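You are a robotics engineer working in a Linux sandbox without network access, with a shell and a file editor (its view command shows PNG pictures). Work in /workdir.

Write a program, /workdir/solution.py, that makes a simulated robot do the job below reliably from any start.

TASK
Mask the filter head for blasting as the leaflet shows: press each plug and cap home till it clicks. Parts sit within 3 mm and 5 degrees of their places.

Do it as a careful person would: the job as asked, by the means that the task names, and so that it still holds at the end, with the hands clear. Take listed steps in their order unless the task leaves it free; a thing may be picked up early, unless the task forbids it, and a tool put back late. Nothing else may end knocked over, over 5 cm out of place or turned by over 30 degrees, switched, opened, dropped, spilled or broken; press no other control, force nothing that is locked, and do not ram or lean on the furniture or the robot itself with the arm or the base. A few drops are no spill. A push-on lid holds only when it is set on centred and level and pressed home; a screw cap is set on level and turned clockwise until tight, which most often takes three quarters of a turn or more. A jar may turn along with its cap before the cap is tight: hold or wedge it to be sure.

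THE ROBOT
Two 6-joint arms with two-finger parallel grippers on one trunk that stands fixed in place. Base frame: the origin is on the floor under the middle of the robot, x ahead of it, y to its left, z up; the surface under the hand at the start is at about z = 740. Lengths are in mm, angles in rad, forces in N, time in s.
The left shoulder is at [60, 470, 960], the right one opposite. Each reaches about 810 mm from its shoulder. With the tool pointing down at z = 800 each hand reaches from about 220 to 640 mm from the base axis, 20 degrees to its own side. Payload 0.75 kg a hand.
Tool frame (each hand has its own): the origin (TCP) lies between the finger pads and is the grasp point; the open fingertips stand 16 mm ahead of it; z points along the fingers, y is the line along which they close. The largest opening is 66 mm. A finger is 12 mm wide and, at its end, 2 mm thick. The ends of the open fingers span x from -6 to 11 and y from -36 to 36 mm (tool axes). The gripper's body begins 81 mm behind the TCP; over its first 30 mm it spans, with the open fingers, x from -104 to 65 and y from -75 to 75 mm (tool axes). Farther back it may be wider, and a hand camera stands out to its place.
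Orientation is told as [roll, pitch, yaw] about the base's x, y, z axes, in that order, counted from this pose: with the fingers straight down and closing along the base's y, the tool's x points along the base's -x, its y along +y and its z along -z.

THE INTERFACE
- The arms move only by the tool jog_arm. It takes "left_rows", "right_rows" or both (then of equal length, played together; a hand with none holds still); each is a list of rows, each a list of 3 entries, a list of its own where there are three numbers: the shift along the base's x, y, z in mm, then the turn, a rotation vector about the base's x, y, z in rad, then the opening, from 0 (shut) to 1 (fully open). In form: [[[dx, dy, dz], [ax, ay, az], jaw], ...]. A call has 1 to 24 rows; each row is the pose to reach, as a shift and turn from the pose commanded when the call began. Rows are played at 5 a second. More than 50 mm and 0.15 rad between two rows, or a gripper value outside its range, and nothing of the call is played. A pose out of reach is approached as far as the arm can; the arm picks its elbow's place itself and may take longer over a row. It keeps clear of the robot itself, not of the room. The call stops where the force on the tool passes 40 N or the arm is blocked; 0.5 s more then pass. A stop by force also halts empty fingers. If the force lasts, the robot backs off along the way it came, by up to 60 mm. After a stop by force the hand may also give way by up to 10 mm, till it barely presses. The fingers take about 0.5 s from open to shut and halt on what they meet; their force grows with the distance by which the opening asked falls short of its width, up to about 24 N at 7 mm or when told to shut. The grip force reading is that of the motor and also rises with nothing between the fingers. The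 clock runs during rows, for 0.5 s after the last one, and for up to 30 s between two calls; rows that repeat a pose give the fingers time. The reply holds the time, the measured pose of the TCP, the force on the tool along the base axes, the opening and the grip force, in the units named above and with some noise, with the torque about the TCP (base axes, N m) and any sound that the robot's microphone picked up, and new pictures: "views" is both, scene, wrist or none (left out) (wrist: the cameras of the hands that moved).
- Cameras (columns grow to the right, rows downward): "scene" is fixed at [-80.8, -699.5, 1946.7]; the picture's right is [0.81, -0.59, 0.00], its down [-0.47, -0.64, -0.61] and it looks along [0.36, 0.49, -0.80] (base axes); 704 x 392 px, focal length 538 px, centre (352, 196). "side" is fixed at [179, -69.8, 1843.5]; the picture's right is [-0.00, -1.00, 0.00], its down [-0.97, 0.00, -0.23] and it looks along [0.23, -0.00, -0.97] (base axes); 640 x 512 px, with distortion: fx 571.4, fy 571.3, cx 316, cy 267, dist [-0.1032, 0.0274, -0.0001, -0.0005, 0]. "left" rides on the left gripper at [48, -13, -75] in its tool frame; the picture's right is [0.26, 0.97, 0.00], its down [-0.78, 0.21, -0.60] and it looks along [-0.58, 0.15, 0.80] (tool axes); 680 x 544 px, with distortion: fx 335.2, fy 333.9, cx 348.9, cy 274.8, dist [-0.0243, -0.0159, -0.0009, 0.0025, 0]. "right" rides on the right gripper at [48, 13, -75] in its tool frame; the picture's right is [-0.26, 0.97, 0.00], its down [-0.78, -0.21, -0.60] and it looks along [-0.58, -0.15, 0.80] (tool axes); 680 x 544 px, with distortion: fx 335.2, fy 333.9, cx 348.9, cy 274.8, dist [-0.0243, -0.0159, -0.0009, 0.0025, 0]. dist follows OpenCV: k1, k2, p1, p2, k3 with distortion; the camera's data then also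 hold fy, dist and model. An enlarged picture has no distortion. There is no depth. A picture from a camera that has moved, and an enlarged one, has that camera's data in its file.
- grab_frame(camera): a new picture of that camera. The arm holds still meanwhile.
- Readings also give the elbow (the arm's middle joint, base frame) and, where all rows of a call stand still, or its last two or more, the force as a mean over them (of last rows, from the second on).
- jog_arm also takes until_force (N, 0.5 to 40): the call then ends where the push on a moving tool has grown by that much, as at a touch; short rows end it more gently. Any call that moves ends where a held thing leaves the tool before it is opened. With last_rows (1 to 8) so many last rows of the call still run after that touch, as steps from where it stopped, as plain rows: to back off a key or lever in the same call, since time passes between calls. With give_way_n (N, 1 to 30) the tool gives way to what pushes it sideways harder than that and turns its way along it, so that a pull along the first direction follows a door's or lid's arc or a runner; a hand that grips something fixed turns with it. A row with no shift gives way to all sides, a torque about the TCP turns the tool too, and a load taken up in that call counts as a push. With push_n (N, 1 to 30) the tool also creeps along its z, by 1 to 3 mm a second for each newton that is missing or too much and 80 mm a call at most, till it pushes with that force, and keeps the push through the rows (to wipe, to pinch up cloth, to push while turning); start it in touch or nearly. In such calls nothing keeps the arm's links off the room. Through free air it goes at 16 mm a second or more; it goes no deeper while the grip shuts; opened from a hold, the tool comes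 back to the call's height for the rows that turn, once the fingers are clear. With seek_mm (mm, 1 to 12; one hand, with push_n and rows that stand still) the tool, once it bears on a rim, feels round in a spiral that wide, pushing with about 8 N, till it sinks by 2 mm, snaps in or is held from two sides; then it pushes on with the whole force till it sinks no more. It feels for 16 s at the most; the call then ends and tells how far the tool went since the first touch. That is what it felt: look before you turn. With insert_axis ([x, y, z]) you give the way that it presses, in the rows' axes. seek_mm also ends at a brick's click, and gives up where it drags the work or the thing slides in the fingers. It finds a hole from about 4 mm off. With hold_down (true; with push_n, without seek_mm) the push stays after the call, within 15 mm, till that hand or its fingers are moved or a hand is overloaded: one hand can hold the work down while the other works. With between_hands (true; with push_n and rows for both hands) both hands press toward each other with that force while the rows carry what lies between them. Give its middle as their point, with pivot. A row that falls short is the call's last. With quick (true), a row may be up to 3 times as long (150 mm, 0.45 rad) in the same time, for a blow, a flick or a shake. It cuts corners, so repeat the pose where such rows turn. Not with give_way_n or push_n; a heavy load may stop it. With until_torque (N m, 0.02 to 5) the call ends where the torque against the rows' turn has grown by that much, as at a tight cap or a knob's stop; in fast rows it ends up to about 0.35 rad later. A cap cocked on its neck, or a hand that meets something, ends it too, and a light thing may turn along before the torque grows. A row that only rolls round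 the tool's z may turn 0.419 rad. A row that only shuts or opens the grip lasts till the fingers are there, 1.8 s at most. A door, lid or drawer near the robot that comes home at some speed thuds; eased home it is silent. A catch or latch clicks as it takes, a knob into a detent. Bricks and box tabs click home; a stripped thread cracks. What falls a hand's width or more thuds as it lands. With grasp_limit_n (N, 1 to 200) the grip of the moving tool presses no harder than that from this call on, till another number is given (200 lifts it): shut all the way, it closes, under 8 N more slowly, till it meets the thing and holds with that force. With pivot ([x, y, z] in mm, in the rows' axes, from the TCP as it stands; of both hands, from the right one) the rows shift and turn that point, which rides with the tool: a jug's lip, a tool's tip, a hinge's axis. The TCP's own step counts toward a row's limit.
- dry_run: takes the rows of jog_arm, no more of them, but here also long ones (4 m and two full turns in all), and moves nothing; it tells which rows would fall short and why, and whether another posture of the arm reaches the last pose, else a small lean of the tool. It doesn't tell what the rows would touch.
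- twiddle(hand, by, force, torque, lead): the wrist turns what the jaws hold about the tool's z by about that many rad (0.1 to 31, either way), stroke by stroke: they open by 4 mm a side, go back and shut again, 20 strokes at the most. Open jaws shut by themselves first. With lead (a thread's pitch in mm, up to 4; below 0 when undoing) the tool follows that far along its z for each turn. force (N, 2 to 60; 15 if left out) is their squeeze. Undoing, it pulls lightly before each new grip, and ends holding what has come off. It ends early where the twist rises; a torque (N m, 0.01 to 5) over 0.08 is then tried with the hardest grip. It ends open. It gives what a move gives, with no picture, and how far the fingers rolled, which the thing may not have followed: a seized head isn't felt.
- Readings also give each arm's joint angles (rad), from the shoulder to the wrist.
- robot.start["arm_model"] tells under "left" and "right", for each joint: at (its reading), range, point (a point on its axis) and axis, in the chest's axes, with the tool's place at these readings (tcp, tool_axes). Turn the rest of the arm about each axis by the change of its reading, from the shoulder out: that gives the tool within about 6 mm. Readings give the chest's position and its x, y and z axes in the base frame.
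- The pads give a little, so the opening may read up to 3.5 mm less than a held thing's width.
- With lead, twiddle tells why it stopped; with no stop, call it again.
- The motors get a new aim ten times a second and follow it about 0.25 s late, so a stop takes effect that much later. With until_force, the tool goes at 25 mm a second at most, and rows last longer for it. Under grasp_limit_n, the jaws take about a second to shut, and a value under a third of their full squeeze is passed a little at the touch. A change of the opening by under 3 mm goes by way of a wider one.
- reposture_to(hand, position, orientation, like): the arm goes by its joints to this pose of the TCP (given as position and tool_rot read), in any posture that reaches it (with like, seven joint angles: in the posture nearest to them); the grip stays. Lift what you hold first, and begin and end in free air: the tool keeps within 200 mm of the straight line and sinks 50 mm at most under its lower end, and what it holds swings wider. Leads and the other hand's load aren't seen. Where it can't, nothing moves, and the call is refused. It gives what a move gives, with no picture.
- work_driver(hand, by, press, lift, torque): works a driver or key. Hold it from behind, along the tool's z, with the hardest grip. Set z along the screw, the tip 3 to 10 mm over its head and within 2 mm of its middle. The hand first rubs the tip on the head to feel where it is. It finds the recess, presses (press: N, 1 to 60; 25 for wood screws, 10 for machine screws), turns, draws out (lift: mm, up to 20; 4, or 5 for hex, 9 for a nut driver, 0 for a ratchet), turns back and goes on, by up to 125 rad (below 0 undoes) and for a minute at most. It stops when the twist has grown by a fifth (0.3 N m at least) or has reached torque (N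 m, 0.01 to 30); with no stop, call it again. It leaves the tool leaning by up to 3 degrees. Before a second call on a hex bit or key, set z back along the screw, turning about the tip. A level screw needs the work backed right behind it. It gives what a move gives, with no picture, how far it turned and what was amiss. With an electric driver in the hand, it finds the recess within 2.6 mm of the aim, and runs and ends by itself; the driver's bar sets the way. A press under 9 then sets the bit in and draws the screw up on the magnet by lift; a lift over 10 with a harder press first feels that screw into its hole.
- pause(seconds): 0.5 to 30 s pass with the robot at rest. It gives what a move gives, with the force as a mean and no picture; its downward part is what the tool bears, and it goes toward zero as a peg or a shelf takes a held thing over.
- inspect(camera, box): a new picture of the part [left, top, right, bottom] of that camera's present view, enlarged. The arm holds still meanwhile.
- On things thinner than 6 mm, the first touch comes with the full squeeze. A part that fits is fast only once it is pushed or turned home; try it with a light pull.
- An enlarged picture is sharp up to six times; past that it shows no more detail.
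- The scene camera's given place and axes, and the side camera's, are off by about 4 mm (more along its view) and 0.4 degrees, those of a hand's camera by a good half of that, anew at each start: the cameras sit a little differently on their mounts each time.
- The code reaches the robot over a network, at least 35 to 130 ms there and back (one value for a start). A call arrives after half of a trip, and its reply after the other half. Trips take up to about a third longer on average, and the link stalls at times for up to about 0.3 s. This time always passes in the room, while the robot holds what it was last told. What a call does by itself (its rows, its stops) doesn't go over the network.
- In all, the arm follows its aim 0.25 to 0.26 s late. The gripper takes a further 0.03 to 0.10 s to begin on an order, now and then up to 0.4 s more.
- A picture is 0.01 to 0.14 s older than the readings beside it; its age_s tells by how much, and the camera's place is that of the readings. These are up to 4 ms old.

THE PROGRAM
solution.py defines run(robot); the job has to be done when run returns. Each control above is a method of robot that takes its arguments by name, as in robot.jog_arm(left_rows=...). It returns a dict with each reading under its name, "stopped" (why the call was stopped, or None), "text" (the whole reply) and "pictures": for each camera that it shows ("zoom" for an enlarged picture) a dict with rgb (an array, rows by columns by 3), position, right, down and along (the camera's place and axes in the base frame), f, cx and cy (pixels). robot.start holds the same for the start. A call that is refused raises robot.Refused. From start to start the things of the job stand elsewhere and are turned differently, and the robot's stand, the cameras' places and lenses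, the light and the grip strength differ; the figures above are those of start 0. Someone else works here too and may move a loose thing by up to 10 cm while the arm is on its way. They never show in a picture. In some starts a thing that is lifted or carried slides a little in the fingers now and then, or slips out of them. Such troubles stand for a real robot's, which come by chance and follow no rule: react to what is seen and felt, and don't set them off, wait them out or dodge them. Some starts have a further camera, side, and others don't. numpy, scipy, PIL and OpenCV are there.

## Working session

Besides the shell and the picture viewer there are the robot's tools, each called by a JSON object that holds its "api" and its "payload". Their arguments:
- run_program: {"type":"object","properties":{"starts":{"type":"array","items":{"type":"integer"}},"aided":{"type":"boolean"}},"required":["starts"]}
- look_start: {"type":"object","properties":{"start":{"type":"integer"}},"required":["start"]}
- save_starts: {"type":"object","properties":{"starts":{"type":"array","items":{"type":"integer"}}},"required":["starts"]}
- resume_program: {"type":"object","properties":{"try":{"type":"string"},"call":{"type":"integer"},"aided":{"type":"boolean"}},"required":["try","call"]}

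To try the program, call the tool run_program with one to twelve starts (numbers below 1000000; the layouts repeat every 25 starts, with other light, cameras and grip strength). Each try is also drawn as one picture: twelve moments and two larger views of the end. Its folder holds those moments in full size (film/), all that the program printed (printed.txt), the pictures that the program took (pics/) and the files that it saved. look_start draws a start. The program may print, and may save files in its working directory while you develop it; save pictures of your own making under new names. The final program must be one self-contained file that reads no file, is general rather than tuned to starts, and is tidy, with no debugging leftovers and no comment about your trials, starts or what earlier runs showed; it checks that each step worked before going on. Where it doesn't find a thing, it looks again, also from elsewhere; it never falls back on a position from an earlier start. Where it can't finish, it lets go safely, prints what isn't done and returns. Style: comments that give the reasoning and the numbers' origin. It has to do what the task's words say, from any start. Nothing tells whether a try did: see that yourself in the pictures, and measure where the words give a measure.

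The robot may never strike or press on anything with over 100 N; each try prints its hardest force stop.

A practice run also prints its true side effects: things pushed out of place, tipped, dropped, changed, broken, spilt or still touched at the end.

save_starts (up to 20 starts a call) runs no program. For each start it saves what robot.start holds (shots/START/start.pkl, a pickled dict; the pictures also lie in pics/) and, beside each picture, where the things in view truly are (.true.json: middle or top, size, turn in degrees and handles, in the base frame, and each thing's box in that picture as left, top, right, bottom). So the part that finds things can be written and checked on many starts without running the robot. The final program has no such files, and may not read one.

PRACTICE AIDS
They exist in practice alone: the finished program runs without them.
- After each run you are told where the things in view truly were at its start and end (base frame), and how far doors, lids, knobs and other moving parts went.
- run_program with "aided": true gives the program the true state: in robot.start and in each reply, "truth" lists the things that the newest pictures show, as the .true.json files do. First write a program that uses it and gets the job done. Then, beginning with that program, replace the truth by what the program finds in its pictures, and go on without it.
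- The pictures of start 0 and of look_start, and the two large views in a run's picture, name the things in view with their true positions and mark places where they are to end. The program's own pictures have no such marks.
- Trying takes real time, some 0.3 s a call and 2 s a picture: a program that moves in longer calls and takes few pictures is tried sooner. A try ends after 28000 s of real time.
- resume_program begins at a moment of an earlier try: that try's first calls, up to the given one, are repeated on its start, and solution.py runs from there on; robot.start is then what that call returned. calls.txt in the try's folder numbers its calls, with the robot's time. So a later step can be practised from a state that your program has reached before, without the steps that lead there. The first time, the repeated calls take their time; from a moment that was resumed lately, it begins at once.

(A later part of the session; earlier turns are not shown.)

```bash
cd /workdir && wc -l src/*.py && cat src/p1_geom.py src/p2_vision.py
```

```text
  242 src/p1_geom.py
  375 src/p2_vision.py
  277 src/p3_arm.py
  291 src/p4_survey.py
   99 src/p5_plan.py
  458 src/p6_job.py
 1742 total
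"""Mask the filter head as the leaflet shows.

Order: the yellow spigot cap, 2 blue, 3 green and 2 orange plugs, 4 red stud caps.

The fixed cameras tell roughly where things are. The arms' readings are some
millimetres and degrees off, so every grasp and insertion is aimed with the hand's
camera: models of the part and of the head are laid onto the edges in its pictures.
Lengths are in mm, angles in rad, poses are 4 x 4 matrices.
"""
from copy import copy
from dataclasses import dataclass, replace
from itertools import product

import cv2
import numpy as np
from scipy.optimize import linear_sum_assignment
from scipy.spatial import ConvexHull
from scipy.spatial.transform import Rotation

BENCH = 740.0  # height of the work surface, from the robot's description
UP = np.array([0.0, 0.0, 1.0])
DOWN = np.diag([-1.0, 1.0, -1.0])  # the tool's axes at roll = pitch = yaw = 0
PAD = np.array([3.5, 0.0, 12.0])  # in the tool's frame: the fingers toe in, so they grip near their tips
DEG = np.pi / 180
inv, norm = np.linalg.inv, np.linalg.norm


# ---------------------------------------------------------------- geometry

def turn(vector):
    return cv2.Rodrigues(np.asarray(vector, float))[0]


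def turn_of(matrix):
    return Rotation.from_matrix(matrix[:3, :3]).as_rotvec()


def unit(v):
    return v / np.maximum(norm(v, axis=-1, keepdims=True), 1e-12)


def angle(a, b):
    return np.arctan2(norm(np.cross(a, b)), np.dot(a, b))


def between(a, b):
    """The smallest turn that takes direction a to direction b."""
    axis = np.cross(a, b)
    if norm(axis) < 1e-9:
        axis = np.cross(a, [0.6, 0.8, 0.0])
    return turn(unit(axis) * angle(a, b))


def about(axis, a):
    """Turns by the angles `a` about the y (1) or z (2) axis."""
    i, j = (axis + 1) % 3, (axis + 2) % 3
    m = np.zeros(np.shape(a) + (3, 3))
    m[..., axis, axis] = 1
    m[..., i, i] = m[..., j, j] = np.cos(a)
    m[..., j, i], m[..., i, j] = np.sin(a), -np.sin(a)
    return m


def frame(origin=(0, 0, 0), axes=np.eye(3)):
    pose = np.eye(4)
    pose[:3, :3], pose[:3, 3] = axes, origin
    return pose


def place(pose, points):
    """Points given in a pose's frame, in the outer frame; also for many poses."""
    origin = pose[:3, 3] if pose.ndim == 2 else pose[..., None, :3, 3]
    return np.asarray(points, float) @ np.swapaxes(pose[..., :3, :3], -1, -2) + origin


def shifted(pose, shift):
    return frame(shift) @ pose


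def on_bench(pose):
    """The nearest pose that stands level on the bench."""
    return frame([*pose[:2, 3], BENCH], between(pose[:3, 2], UP) @ pose[:3, :3])


def difference(a, b):
    """The shift and the turn from pose b to pose a, as six numbers."""
    return np.r_[a[:3, 3] - b[:3, 3], turn_of(a[:3, :3] @ b[:3, :3].T)]


def ramp(value, easy, hard):
    """A cost: 0 up to `easy`, 1 at `hard`, then steep, and endless 30 % beyond."""
    x = np.clip((value - easy) / (hard - easy), 0, 2)
    return np.where(x < 1.3, np.maximum(x ** 2, x ** 10), np.inf)


def ring(count):
    a = np.arange(count) * 2 * np.pi / count
    return np.column_stack([np.cos(a), np.sin(a), np.zeros(count)])


# ---------------------------------------------------------------- the things
# Sizes are measured in enlarged pictures. The head's frame lies on the bench under
# its spigot, x along its length, y toward the row of three ports.

PLATE = (122.0, 78.0, 18.0, 22.0)  # half length, half width, corner radius, height
BLOCK = (103.5, 61.0, 1.0, 18.0)  # the white plug block, likewise
LEAFLET = (210.0, 96.0, 265.0)  # half width, how far its top leans back, height
DECK = (165.0, 140.0)  # front and height of the robot's deck, with the margin the arms keep to it
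STORES = (650.0, 135.0)  # likewise of a bin and a tape roll along the bench's back, often out of view
PORT_TOP, SPIGOT_TOP, STUD_TOP = 35.0, 41.0, 43.0


@dataclass(frozen=True, eq=False)
class Kind:
    """A sort of part. Its frame lies in the middle of its foot, z along its axis."""
    name: str
    hues: tuple  # lowest, usual and highest hue of its pixels, in degrees
    profile: tuple  # convex pieces, each as (height, radius) pairs
    grip_z: tuple  # height at which the pads take it, from its top and from its foot
    seats: tuple  # its places on the head
    entry_z: float  # height of its foot in the head's frame where it starts to engage
    home_z: float  # and where it is home
    port: tuple = ()  # a plug's port: inner and outer radius
    hollow: tuple = (0, 0)  # a cap's hollow: radius and depth

    @property
    def height(self):
        return self.profile[-1][-1][0]

    @property
    def radius(self):
        return max(r for piece in self.profile for _, r in piece)

    @property
    def pieces(self):
        return [np.vstack([ring(48) * r + UP * z for z, r in piece]) for piece in self.profile]

    @property
    def rests(self):
        """The poses in which it can stand or lie on a level at z = 0, upright first."""
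        section = [(side * r, z) for piece in self.profile for z, r in piece for side in (1, -1)]
        hull, poses = ConvexHull(section), []
        for (a, b), (nr, nz, offset) in zip(hull.points[hull.simplices], hull.equations):
            if nr > -1e-9 and norm(a - b) > 6:
                axes = about(1, np.arccos(np.clip(-nz, -1, 1)))
                poses.append(frame([-axes[0, 2] * self.height / 2, 0, -offset], axes))
        return sorted(poses, key=lambda pose: -pose[2, 2])

    def width_at(self, z):
        return 2 * np.interp(z, *np.vstack(self.profile).T)

    def opening(self, held):
        """How wide the fingers open, with 6 mm to spare on each side, for this pose in the hand."""
        end_to_end = abs(held[1, 2]) > 0.7
        return 12 + (self.height if end_to_end else self.width_at(place(inv(held), PAD)[2]))


def plug(shank, flange, knob):
    return (((0, shank - 1.7), (1.7, shank), (11, shank)),
            ((11, flange), (14, flange)),
            ((14, knob), (31, knob), (32, knob - 1)))


def cap(radius, height):
    return (((0, radius), (height - 2, radius), (height, radius - 2)),)


YELLOW = Kind("yellow spigot cap", (38, 52, 75), cap(23.5, 21), (13, 8), ((0, 0),), SPIGOT_TOP, 26, hollow=(19, 15))
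BLUE = Kind("blue plug", (195, 222, 250), plug(12.7, 17.5, 10.6), (26, 4),
            ((74, 0), (-74, 0)), PORT_TOP, 25, (12.85, 18.65))
GREEN = Kind("green plug", (95, 132, 170), plug(8.15, 12.5, 7.8), (26, 4),
             ((48, 54), (0, 58), (-48, 54)), PORT_TOP, 25, (8.35, 13.65))
ORANGE = Kind("orange plug", (14, 23, 38), plug(5.2, 9.5, 6.3), (26, 4),
              ((30, -55), (-30, -55)), PORT_TOP, 25, (5.35, 10.6))
RED = Kind("red stud cap", (-20, 2, 14), cap(8, 24), (18, 6),
           ((102, 58), (102, -58), (-102, 58), (-102, -58)), STUD_TOP, 25, hollow=(4.5, 18))
KINDS = (YELLOW, BLUE, GREEN, ORANGE, RED)  # in the leaflet's order


@dataclass(eq=False)
class Part:
    kind: Kind
    pose: np.ndarray
    examined: bool = False  # seen from near by, not just as a patch of colour
    failures: int = 0

    @property
    def middle(self):
        return place(self.pose, UP * self.kind.height / 2)

    @property
    def tilt(self):
        return angle(self.pose[:3, 2], UP)


def rounded_rectangle(half_x, half_y, corner, step):
    """Points on the outline and their outward normals."""
    points, normals = [], []
    for n in ring(4 * max(1, round(corner / 2))):
        points.append(n * corner + np.sign(n.round(6)) * [half_x - corner, half_y - corner, 0])
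        normals.append(n)
    for side in (1, -1):
        for x in np.arange(corner - half_x, half_x - corner, step):
            points.append([x, side * half_y, 0])
            normals.append([0, side, 0])
        for y in np.arange(corner - half_y, half_y - corner, step):
            points.append([side * half_x, y, 0])
            normals.append([side, 0, 0])
    return np.array(points, float), np.array(normals, float)


def outside_slab(pose, size, points):
    """How far the points lie outside a slab's outline, seen from above."""
    over = abs(place(inv(pose), points)[..., :2]) - size[:2] + size[2]
    return norm(np.maximum(over, 0), axis=-1) + np.minimum(over.max(-1), 0) - size[2]


def finger(opening, side, back):
    """Corners of a finger's section `back` mm behind its tip, in the tool's frame.

    In order: inner far, inner near (the camera's side), outer near, outer far.
    The slopes are read from the fingers' outline in the hand cameras.
    """
    far, near = -1.5 - 0.355 * back, 8.5 + 0.191 * back
    inner, outer = opening / 2 + 0.096 * back, opening / 2 + 1.8 + 0.463 * back
    return np.array([[x, side * y, 16 - back] for x, y in
                     ((far, inner), (near, inner), (near, outer), (far, outer))])


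def gripper_points(opening):
    """Points on the gripper's hull, in the tool's frame."""
    points = [finger(opening, side, back) for side in (1, -1) for back in (0, 7, 15, 25, 40, 60)]
    for side in (1, -1):
        points += [[[x, side * y, z] for x, y, z in (
            (36, opening / 2 + 30, -55), (-25, opening / 2 + 30, -45),  # the fingers' roots
            (35, 75, -81), (-35, 75, -81), (-35, 40, -81),  # their rail
            (58, 28, -66), (66, 28, -81), (66, 28, -105),  # the hand's camera
            (-82, 25, -92), (-104, 25, -98), (-104, 25, -140),  # the bracket opposite
            (45, 45, -150), (45, 45, -200), (-45, 45, -200))]]  # the wrist
    return np.vstack(points)


# ---------------------------------------------------------------- pictures

def disc(radius):
    return cv2.getStructuringElement(cv2.MORPH_ELLIPSE, (2 * radius + 1,) * 2)


def grown(mask, radius):
    return cv2.dilate(mask.astype(np.uint8), disc(radius)) > 0


def sample(image, uv):
    uv = uv.astype(np.float32)
    return cv2.remap(image, uv[..., 0], uv[..., 1], cv2.INTER_LINEAR,
                     borderMode=cv2.BORDER_REPLICATE)


def directions(image, faint):
    """The way to the brighter side at each pixel, of length 1 on any clear edge."""
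    slope = np.dstack([cv2.Sobel(image, cv2.CV_32F, 1, 0), cv2.Sobel(image, cv2.CV_32F, 0, 1)]) / 8
    return slope / np.sqrt((slope ** 2).sum(2, keepdims=True) + np.float32(faint ** 2))


class Picture:
    """An undistorted, white-balanced picture and its camera's pose."""

    def __init__(self, data):
        self.lens = np.array([[data["f"], 0, data["cx"]],
                              [0, data.get("fy", data["f"]), data["cy"]], [0, 0, 1.0]])
< truncated lines 310-365 >
...s).min() > 2:
                uv = np.round(self.pixels(corners) * 8).astype(np.int32)
                cv2.fillConvexPoly(mask, cv2.convexHull(uv), 1, shift=3)
        return mask > 0

    def without(self, mask):
        """The same picture with more of it hidden."""
        other = copy(self)
        other.hidden = self.hidden | mask
        return other

    def patches(self, kind):
        return self.coloured & (self.hue >= kind.hues[0]) & (self.hue < kind.hues[2])

    def silhouette(self, kind):
        """1 on parts of this kind, 0 elsewhere, graded at the rim for sub-pixel edges."""
        mask = self.patches(kind)
        chroma = self.chroma * grown(mask, 2) * (mask | ~self.coloured)
        graded = chroma / np.maximum(cv2.dilate(chroma, disc(2)), 0.06)
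        return cv2.GaussianBlur(np.where(grown(~mask, 2), graded, 1).astype(np.float32), (0, 0), 0.7)


# ---------------------------------------------------------------- laying models onto edges

def find_edges(image, uv, across, signed, reach, faint):
    """Offset in pixels from each point to the likeliest edge, and how clear that is."""
    steps = np.arange(-reach - 1, reach + 1.01, 0.5 if reach < 8 else 1.0)
    line = uv[:, None] + steps[:, None] * across[:, None]
    along = across[:, None, ::-1] * [1, -1]
    profile = sum(sample(image, line + k * along) for k in (-1.5, 0, 1.5)) / 3
    slope = np.gradient(profile, steps, axis=1)
    slope = np.where(signed[:, None], np.maximum(slope, 0), abs(slope))
    before, here, after = slope[:, :-2], slope[:, 1:-1], slope[:, 2:]
    merit = ((here > before) & (here >= after)) * np.sqrt(here) * np.exp(-(steps[1:-1] / reach) ** 2)
    best = np.arange(len(uv)), merit.argmax(1)
    fine = 0.5 * (before - after)[best] / np.minimum((before - 2 * here + after)[best], -1e-9)
    clear = here[best] ** 2 * (merit[best] > 0)
    offset = steps[1:-1][best[1]] + np.clip(fine, -1, 1) * (steps[1] - steps[0])
    return offset, clear / (clear + faint ** 2)


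@dataclass
class Fit:
    pose: np.ndarray
    hits: float = 0.0  # how many of the model's points lie on an edge
    share: float = 0.0  # the same, as a share of those in view


def align(pic, image, edges, pose, reaches, spread, faint, guess=None, near=1.0):
    """Move `pose` until the model's edges lie on the image's (robust Gauss-Newton).

    edges(eye) gives the points, tangents and signedness of the edges seen from `eye`,
    in the model's frame; walking along a tangent, the brighter side is on the left.
    `spread` (mm, rad; or three of each) is how far the pose may be from `guess`;
    `reaches` are the search widths in pixels, round by round.
    """
    guess = pose if guess is None else guess
    prior = np.repeat(np.asarray(spread, float), 6 // len(spread)) ** -2
    fit = Fit(pose)
    for reach in reaches:
        points, tangents, signed = edges(place(inv(pose), pic.eye))
        points = place(pose, points)
        seen = pic.sees(points)
        if seen.sum() < 12:
            return Fit(pose)
        points, signed = points[seen], signed[seen]
        # The plane through the eye and an edge: only motion along its normal shows.
        normals = np.cross(tangents[seen] @ pose[:3, :3].T, points - pic.eye)
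        normals /= np.maximum(norm(normals @ pic.pose[:3, :2], axis=1, keepdims=True), 1e-9)
        offset, clear = find_edges(image, pic.pixels(points), normals @ pic.pose[:3, :2],
                                   signed, reach, faint)
        gain = normals * (pic.lens[0, 0] / pic.depth(points))[:, None]
        rows = np.hstack([gain, np.cross(points - pose[:3, 3], gain)])
        astray = difference(pose, guess)
        step, noise = np.zeros(6), max(1.0, 0.3 * reach)
        for scale in (1.0, 0.6, 0.4, 0.3, 0.3):
            weight = clear / (1 + ((offset - rows @ step) / (scale * reach)) ** 2) ** 2 / noise ** 2
            step = np.linalg.solve(rows.T @ (weight[:, None] * rows) + np.diag(prior),
                                   rows.T @ (weight * offset) - prior * astray)
        pose = frame(pose[:3, 3] + step[:3], turn(step[3:]) @ pose[:3, :3])
        hits = float(clear @ (abs(offset - rows @ step) < near))
        fit = Fit(pose, hits, hits / len(points))
    return fit


def finger_edges(opening):
    """The open fingers' outline near their tips, as the hand's camera sees it."""
    points, tangents = [], []
    for side in (1, -1):
        tip = finger(opening, side, 0)
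        corners = [finger(opening, side, 40)[0], *tip[:3], finger(opening, side, 30)[2]]
        for a, b, count in zip(corners, corners[1:], (20, 8, 1, 20)):
            points += list(np.linspace(a, b, count + 2)[1:-1])
            tangents += [side * (b - a)] * count
    return lambda eye: (np.array(points), np.array(tangents), np.ones(len(points), bool))


# ---------------------------------------------------------------- seeing the head

PLATE_OUTLINE = rounded_rectangle(*PLATE[:3], step=5)


def head_edges(eye):
    """The head's edges that can be seen from `eye`."""
    found, posts = [], []

    def add(points, outward, brighter, keep=None):
        """brighter: 1 inside the edge, -1 outside, 0 either (on bright metal)."""
        keep = slice(None) if keep is None else keep
        tangents = np.cross(UP, outward) * (brighter or 1)
        found.append((points[keep], tangents[keep], np.full(len(points), brighter != 0)[keep]))

    def circle(xy, radius, z, brighter, front=False):
        outward = ring(4 * int(np.clip(radius, 6, 14)))
        points = np.array([*xy, z]) + radius * outward
        add(points, outward, brighter, ((eye - points) * outward).sum(1) > 0 if front else None)

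    def post(xy, radius, top, brighter):
        circle(xy, radius, top, brighter, front=True)  # its far rim is grey on grey
        circle(xy, radius, PLATE[3], -1, front=True)
        posts.append((xy, radius, top))

    for kind in (BLUE, GREEN, ORANGE):
        for xy in kind.seats:
            circle(xy, kind.port[0], PORT_TOP, -1)
            post(xy, kind.port[1], PORT_TOP, 1)
    post((0, 0), 26, 26, 0)  # the spigot's collar, then its face and its bore
    circle((0, 0), 17.2, SPIGOT_TOP, 0)
    circle((0, 0), 11.9, SPIGOT_TOP, -1)
    posts.append(((0, 0), 19, SPIGOT_TOP - 2))
    for xy in RED.seats:
        post(xy, 9, 25, 0)  # a stud's washer, then its tip
        circle(xy, 2.9, STUD_TOP, 1)
        posts.append((xy, 3.6, STUD_TOP - 1))
    # The plate's edge has a 1 mm chamfer: its lower line shows where it faces the eye.
    outline, outward = PLATE_OUTLINE
    points = outline + UP * (PLATE[3] - 1) - 0.2 * outward
    away = ((eye - points) * (outward + UP)).sum(1) < 0
    add(points + away[:, None] * (UP - outward), outward, 1)

    points, tangents, signed = (np.concatenate(a) for a in zip(*found))
    sight, seen = eye - points, np.ones(len(points), bool)
    for xy, radius, top in posts:
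        to_post, below = xy - points[:, :2], np.maximum(top - points[:, 2], 0) / sight[:, 2]
        t = np.clip((to_post * sight[:, :2]).sum(1) / (sight[:, :2] ** 2).sum(1), 0, below)
        seen &= (below <= 0) | (norm(to_post - t[:, None] * sight[:, :2], axis=1) > radius - 0.02)
    return points[seen], tangents[seen], signed[seen]


def follow_head(pic, pose, reaches=(10, 10, 7, 5, 3, 2, 2)):
    """Fit the head from a pose that is right within a few pixels."""
    pic = pic.without(grown(pic.coloured, 3))  # parts hide what lies behind them
    return align(pic, pic.grey, head_edges, pose, reaches, (30, 0.2), faint=0.008)


def search_head(pic, pose, around, reach=110):
    """Fit the head from a rough pose: slide its edges over the picture, then refine.

    It is also tried a little nearer, farther and turned about the point `around`.
    """
    shrink, margin = 3, reach // 3
    field = directions(pic.grey, 0.008) * ~(pic.hidden | grown(pic.coloured, 3))[..., None]
    field = cv2.GaussianBlur(field, (0, 0), 3.5)[::shrink, ::shrink]
    field = np.pad(field, ((2 * margin,) * 2, (2 * margin,) * 2, (0, 0)))
    sight, tries = unit(around - pic.eye), []
    for nearer in (-0.12, -0.06, 0, 0.06, 0.12):
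        for yaw in (-0.14, -0.07, 0, 0.07, 0.14):
            pivot = around + sight * nearer * min(norm(around - pic.eye), 200)
            trial = frame(pivot, turn(UP * yaw)) @ frame(-around) @ pose
            points, tangents, signed = head_edges(place(inv(trial), pic.eye))
            points = place(trial, points)
            across = unit(np.cross(tangents @ trial[:3, :3].T, points - pic.eye) @ pic.pose[:3, :2])
            stamp = np.zeros(field[2 * margin:, 2 * margin:].shape, np.float32)
            u, v = np.round(pic.pixels(points) / shrink).astype(int).T + margin
            keep = signed & (u >= 0) & (v >= 0) & (u < stamp.shape[1]) & (v < stamp.shape[0])
            stamp[v[keep], u[keep]] = across[keep]
            _, score, _, at = cv2.minMaxLoc(cv2.matchTemplate(field, stamp, cv2.TM_CCORR))
            uv = pic.pixels(pivot)
            swing = between(pic.ray(uv), pic.ray(uv + shrink * (np.array(at) - margin)))
            tries.append((score, shifted(trial, (swing - np.eye(3)) @ (pivot - pic.eye))))
    tries.sort(key=lambda t: -t[0])
    fits = [follow_head(pic, trial, (16, 16, 12, 10, 8, 6, 4, 3, 2, 2)) for _, trial in tries[:5]]
    return max(fits, key=lambda fit: fit.hits)


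# ---------------------------------------------------------------- seeing a part

def part_edges(kind):
    """A part's outline: the hulls of its pieces, less what lies inside another piece."""
    pieces, spacing = kind.pieces, (kind.height + 2 * kind.radius) / 70

    def edges(eye):
        view = between(UP, UP * kind.height / 2 - eye)

        def flat(points):
            c = (points - eye) @ view
            return (norm(eye) * c[:, :2] / c[:, 2:]).astype(np.float32)

        hulls = [piece[cv2.convexHull(flat(piece), returnPoints=False)[::-1, 0]] for piece in pieces]
        points, tangents = [], []
        for hull in hulls:
            sides = np.roll(hull, -1, 0) - hull
            lengths = norm(np.roll(flat(hull), -1, 0) - flat(hull), axis=1)
            ends = np.cumsum(lengths)
            s = np.arange(spacing / 2, ends[-1], spacing)
            i = np.minimum(np.searchsorted(ends, s), len(ends) - 1)
            mine = hull[i] + sides[i] * (1 - (ends[i] - s) / lengths[i])[:, None]
            free = np.ones(len(mine), bool)
            for other in (flat(h) for h in hulls if h is not hull):
                outward = unit((np.roll(other, -1, 0) - other)[:, ::-1] * [-1, 1])
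                free &= (flat(mine) @ outward.T - (other * outward).sum(1)).max(1) > 0.15
            points.append(mine[free])
            tangents.append(sides[i][free])
        points = np.vstack(points)
        return points, np.vstack(tangents), np.ones(len(points), bool)

    return edges


def shading(pic, kind, pose):
    """How well a part's brightness goes with light from above, from -1 to 1.

    An outline alone leaves open which end of the part is which, or nearer.
    """
    bore, depth = kind.hollow
    section = np.vstack([(depth, 0), (depth, bore), (0, bore), *kind.profile, (kind.height, 0)])
    spokes, points, areas = ring(32), [], []
    for a, b in zip(section, section[1:]):
        count = int(norm(b - a) / 1.3) + 1
        dz, dr = (b - a) / count
        for z, r in a + np.outer(np.arange(count) + 0.5, [dz, dr]):
            points.append(spokes * r + UP * z)
            areas.append((spokes * dz - UP * dr) * r)

    def in_hollow(p):
        return (norm(p[..., :2], axis=-1) < 1.01 * bore) & (p[..., 2] < 1.01 * depth)

    points, areas = np.vstack(points), np.vstack(areas)
    sight = unit(place(inv(pose), pic.eye) - points)
    ahead = points + np.arange(1, 35, 1.5)[:, None, None] * sight
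    covered = ((2 * norm(ahead[..., :2], axis=-1) < kind.width_at(ahead[..., 2]))
               & (abs(2 * ahead[..., 2] - kind.height) < kind.height) & ~in_hollow(ahead)).any(0)
    weights = np.maximum((areas * sight).sum(1), 0) * ~covered * pic.sees(place(pose, points))
    # A face turned from the lamp is a third as bright; a hollow gets what its mouth lets in.
    lamps = unit(np.vstack([UP, UP + ring(8)])) @ pose[:3, :3]
    lights = 0.3 + 0.7 * np.maximum(lamps @ unit(areas).T, 0)
    lights[:, in_hollow(points)] *= np.sin(np.arctan2(bore, depth))
    c = np.cov(sample(pic.chroma, pic.pixels(place(pose, points))[None]), lights, aweights=weights + 1e-9)
    return (c[0] / np.sqrt(c[0, 0] * c.diagonal() + 1e-12))[1:].max()


def follow_part(pic, kind, poses, spread, reach=4.0, weight=lambda pose: 1):
    """The best fit of a part's outline, from each of `poses`, `reach` mm off at most."""
    image, edges, fits = pic.silhouette(kind), part_edges(kind), []
    pic = pic.without(grown(cv2.erode(np.uint8(pic.coloured & ~pic.patches(kind)), disc(2)), 4))
    for pose in poses:
        scale = pic.lens[0, 0] / max(pic.depth(pose[:3, 3]), 40)  # pixels per mm
        reaches = np.maximum(scale * np.r_[reach * np.array([1, 1, 0.7, 0.5]), 1.4, 1, 0.7, 0.7], 2)
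        # The knobs' flutes are 0.5 mm deep, so an outline is good to half of that.
        fits.append(align(pic, image, edges, pose, reaches, spread, 0.08, near=max(0.8, 0.3 * scale)))
    FITS[:]=[(f,shading(pic,kind,f.pose)) for f in fits]
    return max(fits, key=lambda fit: fit.hits * fit.share * weight(fit.pose))
FITS=[]

def search_part(pic, kind, grounds):
    """Fit a part that stands or lies near one of the points `grounds`."""
    mine, pieces, poses = pic.patches(kind), kind.pieces, [frame(grounds[0])]
    margin = round(16 * pic.lens[0, 0] / max(pic.depth(grounds[0]), 60))
    votes = np.where(mine, 1, -1) * ~(pic.hidden | pic.coloured & ~mine)
    votes = np.pad(votes.astype(np.float32), margin)
    for ground, rest in product(grounds, kind.rests):
        tries = []
        for yaw in np.arange(0, 360 if abs(rest[2, 2]) < 0.99 else 1, 20) * DEG:
            pose = frame(ground, about(2, yaw)) @ rest
            stamp = pic.cover([place(pose, piece) for piece in pieces]).astype(np.uint8)
            u, v, w, h = cv2.boundingRect(stamp)
            if w:
                _, score, _, at = cv2.minMaxLoc(cv2.matchTemplate(
                    votes[v:v + h + 2 * margin, u:u + w + 2 * margin],
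                    stamp[v:v + h, u:u + w].astype(np.float32), cv2.TM_CCORR))
                middle = place(pose, UP * kind.height / 2)
                found = pic.on_level(pic.pixels(middle) + at - margin, middle[2])
                tries.append((score, shifted(pose, found - middle)))
        peaks = [t for i, t in enumerate(tries) if t[0] >= max(tries[i - 1][0], tries[i + 1 - len(tries)][0])]
        poses += [pose for _, pose in sorted(peaks, key=lambda t: -t[0])[:3]]

    def likelihood(pose):
        return (1.15 if pose[2, 2] > 0.85 else 1) / (1.2 - shading(pic, kind, pose))  # most stand upright

    return follow_part(pic, kind, poses, (8, 0.2), weight=likelihood)
```

```bash
cd /workdir && sed -n 25,90p src/p2_vision.py; cat src/p3_arm.py
```

```text
    def __init__(self, data):
        self.lens = np.array([[data["f"], 0, data["cx"]],
                              [0, data.get("fy", data["f"]), data["cy"]], [0, 0, 1.0]])
        u, _, v = np.linalg.svd(np.column_stack([data["right"], data["down"], data["along"]]))
        self.pose = frame(data["position"], u @ v)
        rgb = np.asarray(data["rgb"], np.float32)
        self.size = np.array(rgb.shape[1::-1])
        shown = np.ones(self.size[::-1], np.float32)
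        if "dist" in data:
            rgb, shown = (cv2.undistort(a, self.lens, np.array(data["dist"], float))
                          for a in (rgb, shown))
        self.hidden = grown(np.pad(shown[1:-1, 1:-1], 1) < 0.99, 2)  # where an edge tells nothing
        rgb = cv2.GaussianBlur(rgb, (0, 0), 0.7)
        # Bench, head and wall are grey, so the tint of the duller pixels is the camera's.
        some = rgb[::4, ::4].reshape(-1, 3)
        some = some[(some.min(1) > 50) & (some.max(1) < 245) & (some.min(1) > 0.72 * some.max(1))]
        if len(some) > 200:
            rgb /= np.median(some / some.mean(1, keepdims=True), 0)
        self.grey = rgb.mean(2) / 255
        hue, saturation, value = cv2.split(cv2.cvtColor(rgb / 255, cv2.COLOR_RGB2HSV))
        self.hue = (hue + 60) % 360 - 60
        self.chroma = saturation * value
        self.screens = []  # (pose, size) of slabs that may stand before a part
        self.coloured = (saturation > 0.3) & (self.chroma > 0.06)  # grey things stay under 0.22

    @property
    def eye(self):
        return self.pose[:3, 3]

    def depth(self, points):
        return (points - self.eye) @ self.pose[:3, 2]

    def pixels(self, points):
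        c = (points - self.eye) @ self.pose[:3, :3]
        return c[..., :2] / np.maximum(c[..., 2:], 1.0) * self.lens.diagonal()[:2] + self.lens[:2, 2]

    def ray(self, uv):
        return unit(self.pose[:3, :3] @ inv(self.lens) @ [uv[0], uv[1], 1.0])

    def on_level(self, uv, z):
        ray = self.ray(uv)
        return self.eye + ray * (z - self.eye[2]) / min(ray[2], -0.02)

    def shows(self, uv):
        u, v = np.clip(np.round(uv), 0, self.size - 1).astype(int).T
        return ~self.hidden[v, u]

    def sees(self, points):
        seen, sight = (self.depth(points) > 10) & self.shows(self.pixels(points)), self.eye - points
        for pose, size in self.screens:
            rise = (BENCH + size[3] - points[:, 2:]) / sight[:, 2:]
            seen &= (rise[:, 0] < 0) | (outside_slab(pose, size, points + rise * sight) > 4)
        return seen

    def cover(self, pieces):
        """The pixels covered by convex bodies, each given by its corners."""
        mask = np.zeros(self.grey.shape, np.uint8)
        for corners in pieces:
            if self.depth(corners).min() > 2:
                uv = np.round(self.pixels(corners) * 8).astype(np.int32)
                cv2.fillConvexPoly(mask, cv2.convexHull(uv), 1, shift=3)
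        return mask > 0

    def without(self, mask):
        """The same picture with more of it hidden."""
# ---------------------------------------------------------------- the arms
# Link lengths are those of robot.start["arm_model"]. Joints are listed as waist,
# shoulder, elbow, forearm roll, wrist pitch, wrist roll, with the right arm's signs.

UPPER_ARM, CRANK, FOREARM, HAND = 305.85, 0.196, 300.0, 200.0
# Coming from this far back, every joint is dragged the same way each time.
RUN_UP = np.array([15, 10, -20, 25, 25, 30]) * 1e-3
STIFFNESS = np.array([70, 235, 225, 80, 88, 15]) * 1e3  # N mm / rad, measured on the bench
# Just inside the joints' ranges, and short of a straight elbow or wrist.
LIMITS = np.array([[-3.0, -1.8, 0.3, -3.0, 0.1, -3.0], [3.0, 1.21, 3.0, 3.0, 2.18, 3.0]])
FULL_OPENING = 66.0


class Trouble(Exception):
    """A step has not worked."""


def leaning(heading, lean):
    """Axes of a tool that points down and ahead along `heading`, its camera underneath."""
    return about(2, heading) @ about(1, -lean) @ DOWN


class Arm:
    """One arm, its gripper and its camera. Poses given to it are true poses."""

    def __init__(self, robot, side):
        self.robot, self.side, self.reply = robot, side, robot.start
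        self.mirror = -1 if side == "left" else 1
        model = robot.start["arm_model"][side]
        self.shoulder = np.add(robot.start["chest position"], model["point"][1])
        self.opening = FULL_OPENING
        # How far each joint truly stands from its reading, and how unsure that is.
        self.offsets, self.doubt = np.zeros(6), np.diag(np.array([1, 1, 1.3, 2.5, 2.5, 2.5]) * DEG) ** 2
        self.aim, self.aim_known = self.read, False  # the commanded pose
        self.clicked = False
        self.last_goal = self.run_up = self.lead = self.trail = np.zeros(6)  # see alight
        self.mount = inv(self.read) @ Picture(robot.start["pictures"][side]).pose
        self.mount_known = self.has_bearings = False
        self.find_mount()

    # -- kinematics

    def joints(self, pose):
        """Joint angles, elbow up, for one pose or many; a straight elbow if out of reach."""
        wrist = pose[..., :3, 3] - HAND * pose[..., :3, 2] - self.shoulder
        waist = np.arctan2(wrist[..., 1], wrist[..., 0])
        cos = ((wrist ** 2).sum(-1) - UPPER_ARM ** 2 - FOREARM ** 2) / (2 * UPPER_ARM * FOREARM)
        bend = np.arccos(np.clip(cos, -1, 1))
        pitch = (np.arctan2(norm(wrist[..., :2], axis=-1), wrist[..., 2])
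                 - np.arctan2(FOREARM * np.sin(bend), UPPER_ARM + FOREARM * np.cos(bend)))
        m = np.swapaxes(about(2, waist) @ about(1, pitch + bend), -1, -2) @ pose[..., :3, :3]
        return np.stack([waist, pitch - CRANK, bend + CRANK, np.arctan2(m[..., 1, 2], m[..., 0, 2]),
                         np.arccos(np.clip(m[..., 2, 2], -1, 1)),
                         np.arctan2(m[..., 2, 1], -m[..., 2, 0])], -1)

    def tool(self, q):
        upper = about(2, q[0]) @ about(1, q[1] + CRANK)
        fore = about(2, q[0]) @ about(1, q[1] + q[2])
        axes = fore @ about(2, q[3]) @ about(1, q[4]) @ about(2, q[5])
        return frame(self.shoulder + (UPPER_ARM * upper + FOREARM * fore + HAND * axes)[:, 2], axes)

    def levers(self, q, point=(0, 0, 0)):
        """How far a point of the tool moves per radian of each joint."""
        here = place(self.tool(q), point)
        return np.column_stack([place(self.tool(q + d), point) - here for d in 1e-4 * np.eye(6)]) / 1e-4

    def lag(self, q, moving):
        """How far weight and friction leave each joint from its aim (measured in free air).

        `moving` is 1 or -1 for each joint, by the way that it turns.
        """
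        reach = norm((self.tool(q)[:3, 3] - self.shoulder)[:2])
        return 1e-3 * (np.array([0, 0.043 * reach, 7.5, 0, 1, 0])
                       - moving * np.array([4.6, 0.03 * reach, 5.5, 3, 3, 3]))

    def strain(self, poses):
        """A cost for poses near a joint's limit, a straight elbow or a straight wrist."""
        _, shoulder, elbow, roll, pitch, spin = np.moveaxis(self.joints(poses), -1, 0)
        return (ramp(shoulder, 1.0, 1.16) + ramp(elbow, 0.85, 0.62) + ramp(abs(roll), 0.2, 2.25)
                + ramp(pitch, 0.42, 0.26) + ramp(pitch, 1.6, 2.0) + ramp(abs(spin), 1.5, 2.6))

    def outlook(self, heading, reach=240):
        """A pose high over the bench, swung toward the other arm by `heading`; at 0 it is parked."""
        axes = leaning(self.mirror * heading, 10 * DEG)
        return frame([*(self.shoulder + reach * unit(axes[:, 2] * [1, 1, 0]))[:2], BENCH + 260], axes)

    def facing(self, point):
        """The pose at a point, in the arm's own plane, that is easiest to come near."""
        heading = np.arctan2(*(point - self.shoulder)[1::-1])
        poses = np.array([frame(point, leaning(heading, lean * DEG)) for lean in range(45, -1, -5)])
        return poses[self.strain(poses @ frame(-60 * UP)).argmin()]

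    # -- readings

    @property
    def read(self):
        axes = Rotation.from_euler("xyz", self.reply[self.side + "_tool_rot"]).as_matrix()
        return frame(self.reply[self.side + "_position"], axes @ DOWN)

    @property
    def angles(self):
        return self.joints(self.read) + self.offsets

    @property
    def pose(self):
        return self.tool(self.angles)

    @property
    def width(self):
        return self.reply[self.side + "_gripper_width"]

    def correct_by(self, seen, noise, known=None):
        """Correct the joints' offsets by a thing that stands on the bench (a Kalman step).

        `noise` (mm, rad) is how well its height and tilt are seen. If the fixed cameras
        have seen it at `known`, that counts too. Gives its corrected pose.
        """
        in_tool, q = inv(self.pose) @ seen, self.angles
        expected, across, yaw = (on_bench(seen), 1e3, 10) if known is None else (known, 5, 0.5 * DEG)

        def error(angles):
            return difference(self.tool(angles) @ in_tool, expected)

        slopes = np.column_stack([(error(q + d) - error(q)) / 1e-4 for d in 1e-4 * np.eye(6)])
        self.doubt += np.eye(6) * (0.1 * DEG) ** 2  # they change a little with the posture
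        noises = np.diag([across, across, noise[0], noise[1], noise[1], yaw]) ** 2
        gain = self.doubt @ slopes.T @ inv(slopes @ self.doubt @ slopes.T + noises)
        self.offsets = self.offsets - gain @ error(q)
        self.doubt -= gain @ slopes @ self.doubt
        return self.pose @ in_tool

    # -- moving

    def play(self, aims, **options):
        """Send the motors through these joint angles, five a second."""
        way, last = [self.aim], self.joints(self.aim)
        for q in np.clip(aims, *LIMITS):
            step = self.tool(q)  # a row may be 50 mm and 0.15 rad long
            count = int(max(norm((step - way[-1])[:3, 3]) / 45, norm(turn_of(step @ inv(way[-1]))) / 0.13))
            way += [self.tool(part) for part in np.linspace(last, q, count + 2)[1:]]
            last = q
        for first in range(1, len(way), 24):
            poses = way[first:first + 24]
            rows = [[(p - self.aim)[:3, 3].tolist(), turn_of(p @ inv(self.aim)).tolist(),
                     self.opening / FULL_OPENING] for p in poses]
            self.reply = self.robot.jog_arm(**{self.side + "_rows": rows}, **options)
            self.aim = poses[-1]
            self.clicked |= any(word in str(self.reply.get("heard")) for word in ("snap", "click"))
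            if self.reply["stopped"]:
                self.aim, self.aim_known = self.read, False
                raise Trouble(self.reply["stopped"])

    def unfold(self, pose):
        """Go to a pose by the joints; that also tells exactly what is commanded."""
        q = self.joints(pose) * [self.mirror, 1, 1, self.mirror, 1, self.mirror]
        self.reply = self.robot.reposture_to(
            hand=self.side, position=pose[:3, 3].tolist(), like=np.insert(q, 2, 0).tolist(),
            orientation=Rotation.from_matrix(pose[:3, :3] @ DOWN).as_euler("xyz").tolist())
        self.aim_known = not self.reply["stopped"]
        self.aim = pose if self.aim_known else self.read

    def regain_aim(self):
        """After a stop, it isn't known what is commanded: lift the arm a little, by its shoulder."""
        self.unfold(self.tool(np.clip(self.joints(self.read) - [0, 0.06, 0, 0, 0, 0], *LIMITS)))

    def line(self, start, end, bow=0.0):
        """Poses on a line, bowed toward the robot by `bow`; the wrist's joints turn evenly."""
        first, last = self.joints(start), self.joints(end)
        count = int(max((norm((end - start)[:3, 3]) + 2 * bow) / 22, abs(last - first).max() / 0.1)) + 1
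        poses = []
        for t in np.arange(1, count + 1) / count:
            goal = (start + t * (end - start))[:3, 3] - [bow * np.sin(np.pi * t), 0, 0]
            q = first + t * (last - first)
            for _ in range(4):  # damped Newton steps on the three large joints
                levers = self.levers(q)[:, :3]
                q[:3] += np.linalg.solve(levers.T @ levers + 400 * np.eye(3),
                                         levers.T @ (goal - self.tool(q)[:3, 3]))
            poses.append(self.tool(q))
        return poses

    def follow(self, poses):
        q = self.joints(np.array([self.pose, *poses]))
        self.play([b - self.offsets - self.lag(b, np.tanh((b - a) / 0.005)) for a, b in zip(q, q[1:])])

    def go(self, pose):
        self.follow(self.line(self.pose, pose))

    def alight(self, pose):
        """Come straight down onto a pose from 20 mm above; give how far it was missed.

        Friction leaves the joints off their aim, but by the same amount after the
        same run-up. So each descent aims off by what the ones before it missed.
        """
        way = [self.joints(shifted(pose, UP * height)) for height in (20, 20, 13, 7, 3, 0, 0)]
        run_up = abs(RUN_UP) * np.sign(way[0] - way[-1] + 0.3 * RUN_UP)
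        again = abs(way[-1] - self.last_goal).max() < 0.08
        if not again:
            self.run_up, self.lead = run_up, -self.lag(way[-1], -np.sign(run_up))
        self.last_goal, self.trail = way[-1], self.lead - self.offsets
        self.play([q + self.trail + self.run_up * share
                   for q, share in zip(way, (1, 1, 0.3, 0, 0, 0, 0))])
        miss = (self.pose - pose)[:3, 3]
        if norm(miss) > 9:
            raise Trouble("something is in the hand's way")
        self.lead = self.lead + (0.6 if again else 0.9) * (way[-1] - self.angles)
        return miss

    def settle(self, pose, tolerance):
        for attempt in range(6):
            miss = self.alight(pose)
            if max(norm(miss[:2]), abs(miss[2]) / 2) < tolerance * (1 + 0.15 * attempt):
                break

    def glide(self, poses, push=0.0, point=(0, 0, 0)):
        """After a descent, go on through the poses, bearing down with `push` N on a point.

        Each joint is aimed off by what that force bends it, so none of it acts sideways.
        """
        aims = [q + self.trail - push * self.levers(q, point)[2] / STIFFNESS
                for q in self.joints(np.array(poses))]
        self.play(aims + aims[-1:])

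    def lower(self, pose):
        """After a descent, go on down to a pose. The last step makes up for the error so far."""
        self.glide([shifted(pose, UP * height) for height in np.linspace((self.pose - pose)[2, 3], 4, 5)[1:]])
        self.glide([shifted(pose, UP * np.clip(4 - (self.pose - pose)[2, 3], -1.5, 4))])

    def grip(self, opening, **options):
        self.opening = float(np.clip(opening, 0, FULL_OPENING))
        self.play([self.joints(self.aim)] * 2, **options)

    # -- looking

    def look(self, at=None):
        """A picture of the hand's camera; enlarged on the points `at`, if given."""
        if at is None:
            self.play([self.joints(self.aim)], views="wrist")
            pic = Picture(self.reply["pictures"][self.side])
        else:
            data = self.robot.start["pictures"][self.side]
            c = place(inv(self.pose @ self.mount), at)
            uv = c[:, :2] / c[:, 2:] * data["f"] + [data["cx"], data["cy"]]
            reply = self.robot.inspect(camera=self.side, box=box_round(uv, data))
            pic = Picture(reply["pictures"]["zoom"])
        pic.pose = self.pose @ self.mount
        pic.hidden |= self.fingers_in(pic)
        return pic

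    def fingers_in(self, pic):
        """The pixels that the fingers hide: their wedges and their bulky roots."""
        pieces = []
        for side in (1, -1):
            root = [[x, side * (self.width / 2 + y), z] for y in (4, 30)
                    for x, z in ((-25, -45), (32, -48), (36, -55), (36, -68), (-25, -68))]
            pieces += [np.vstack([finger(self.width, side, b) for b in (0, 62)]), root]
        mask = pic.cover([place(self.pose, piece) for piece in pieces])
        return grown(mask, round(0.012 * pic.lens[0, 0]))

    def find_mount(self):
        """Find where the camera truly sits, from the open fingers in its last picture."""
        pic = Picture(self.reply["pictures"][self.side])
        pic.pose = self.mount
        image = np.minimum(pic.grey, 0.33)  # only the black fingers' own edges remain
        fit = max((align(pic, image, finger_edges(FULL_OPENING), frame(start), (14, 10, 6, 4, 2, 2),
                         (3, 0.002), 0.01, guess=np.eye(4)) for start in [0 * UP, *3 * ring(6)]),
                  key=lambda fit: fit.hits)
        if fit.share > 0.55:
            self.mount, self.mount_known = inv(fit.pose) @ self.mount, True


def box_round(uv, data):
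    """The box round these pixels, kept inside the camera's picture."""
    size = np.array(np.shape(data["rgb"])[1::-1])
    low = np.clip(uv.min(0), 0, size - 40)
    return [int(v) for v in (*low, *np.clip(uv.max(0), low + 40, size))]
```

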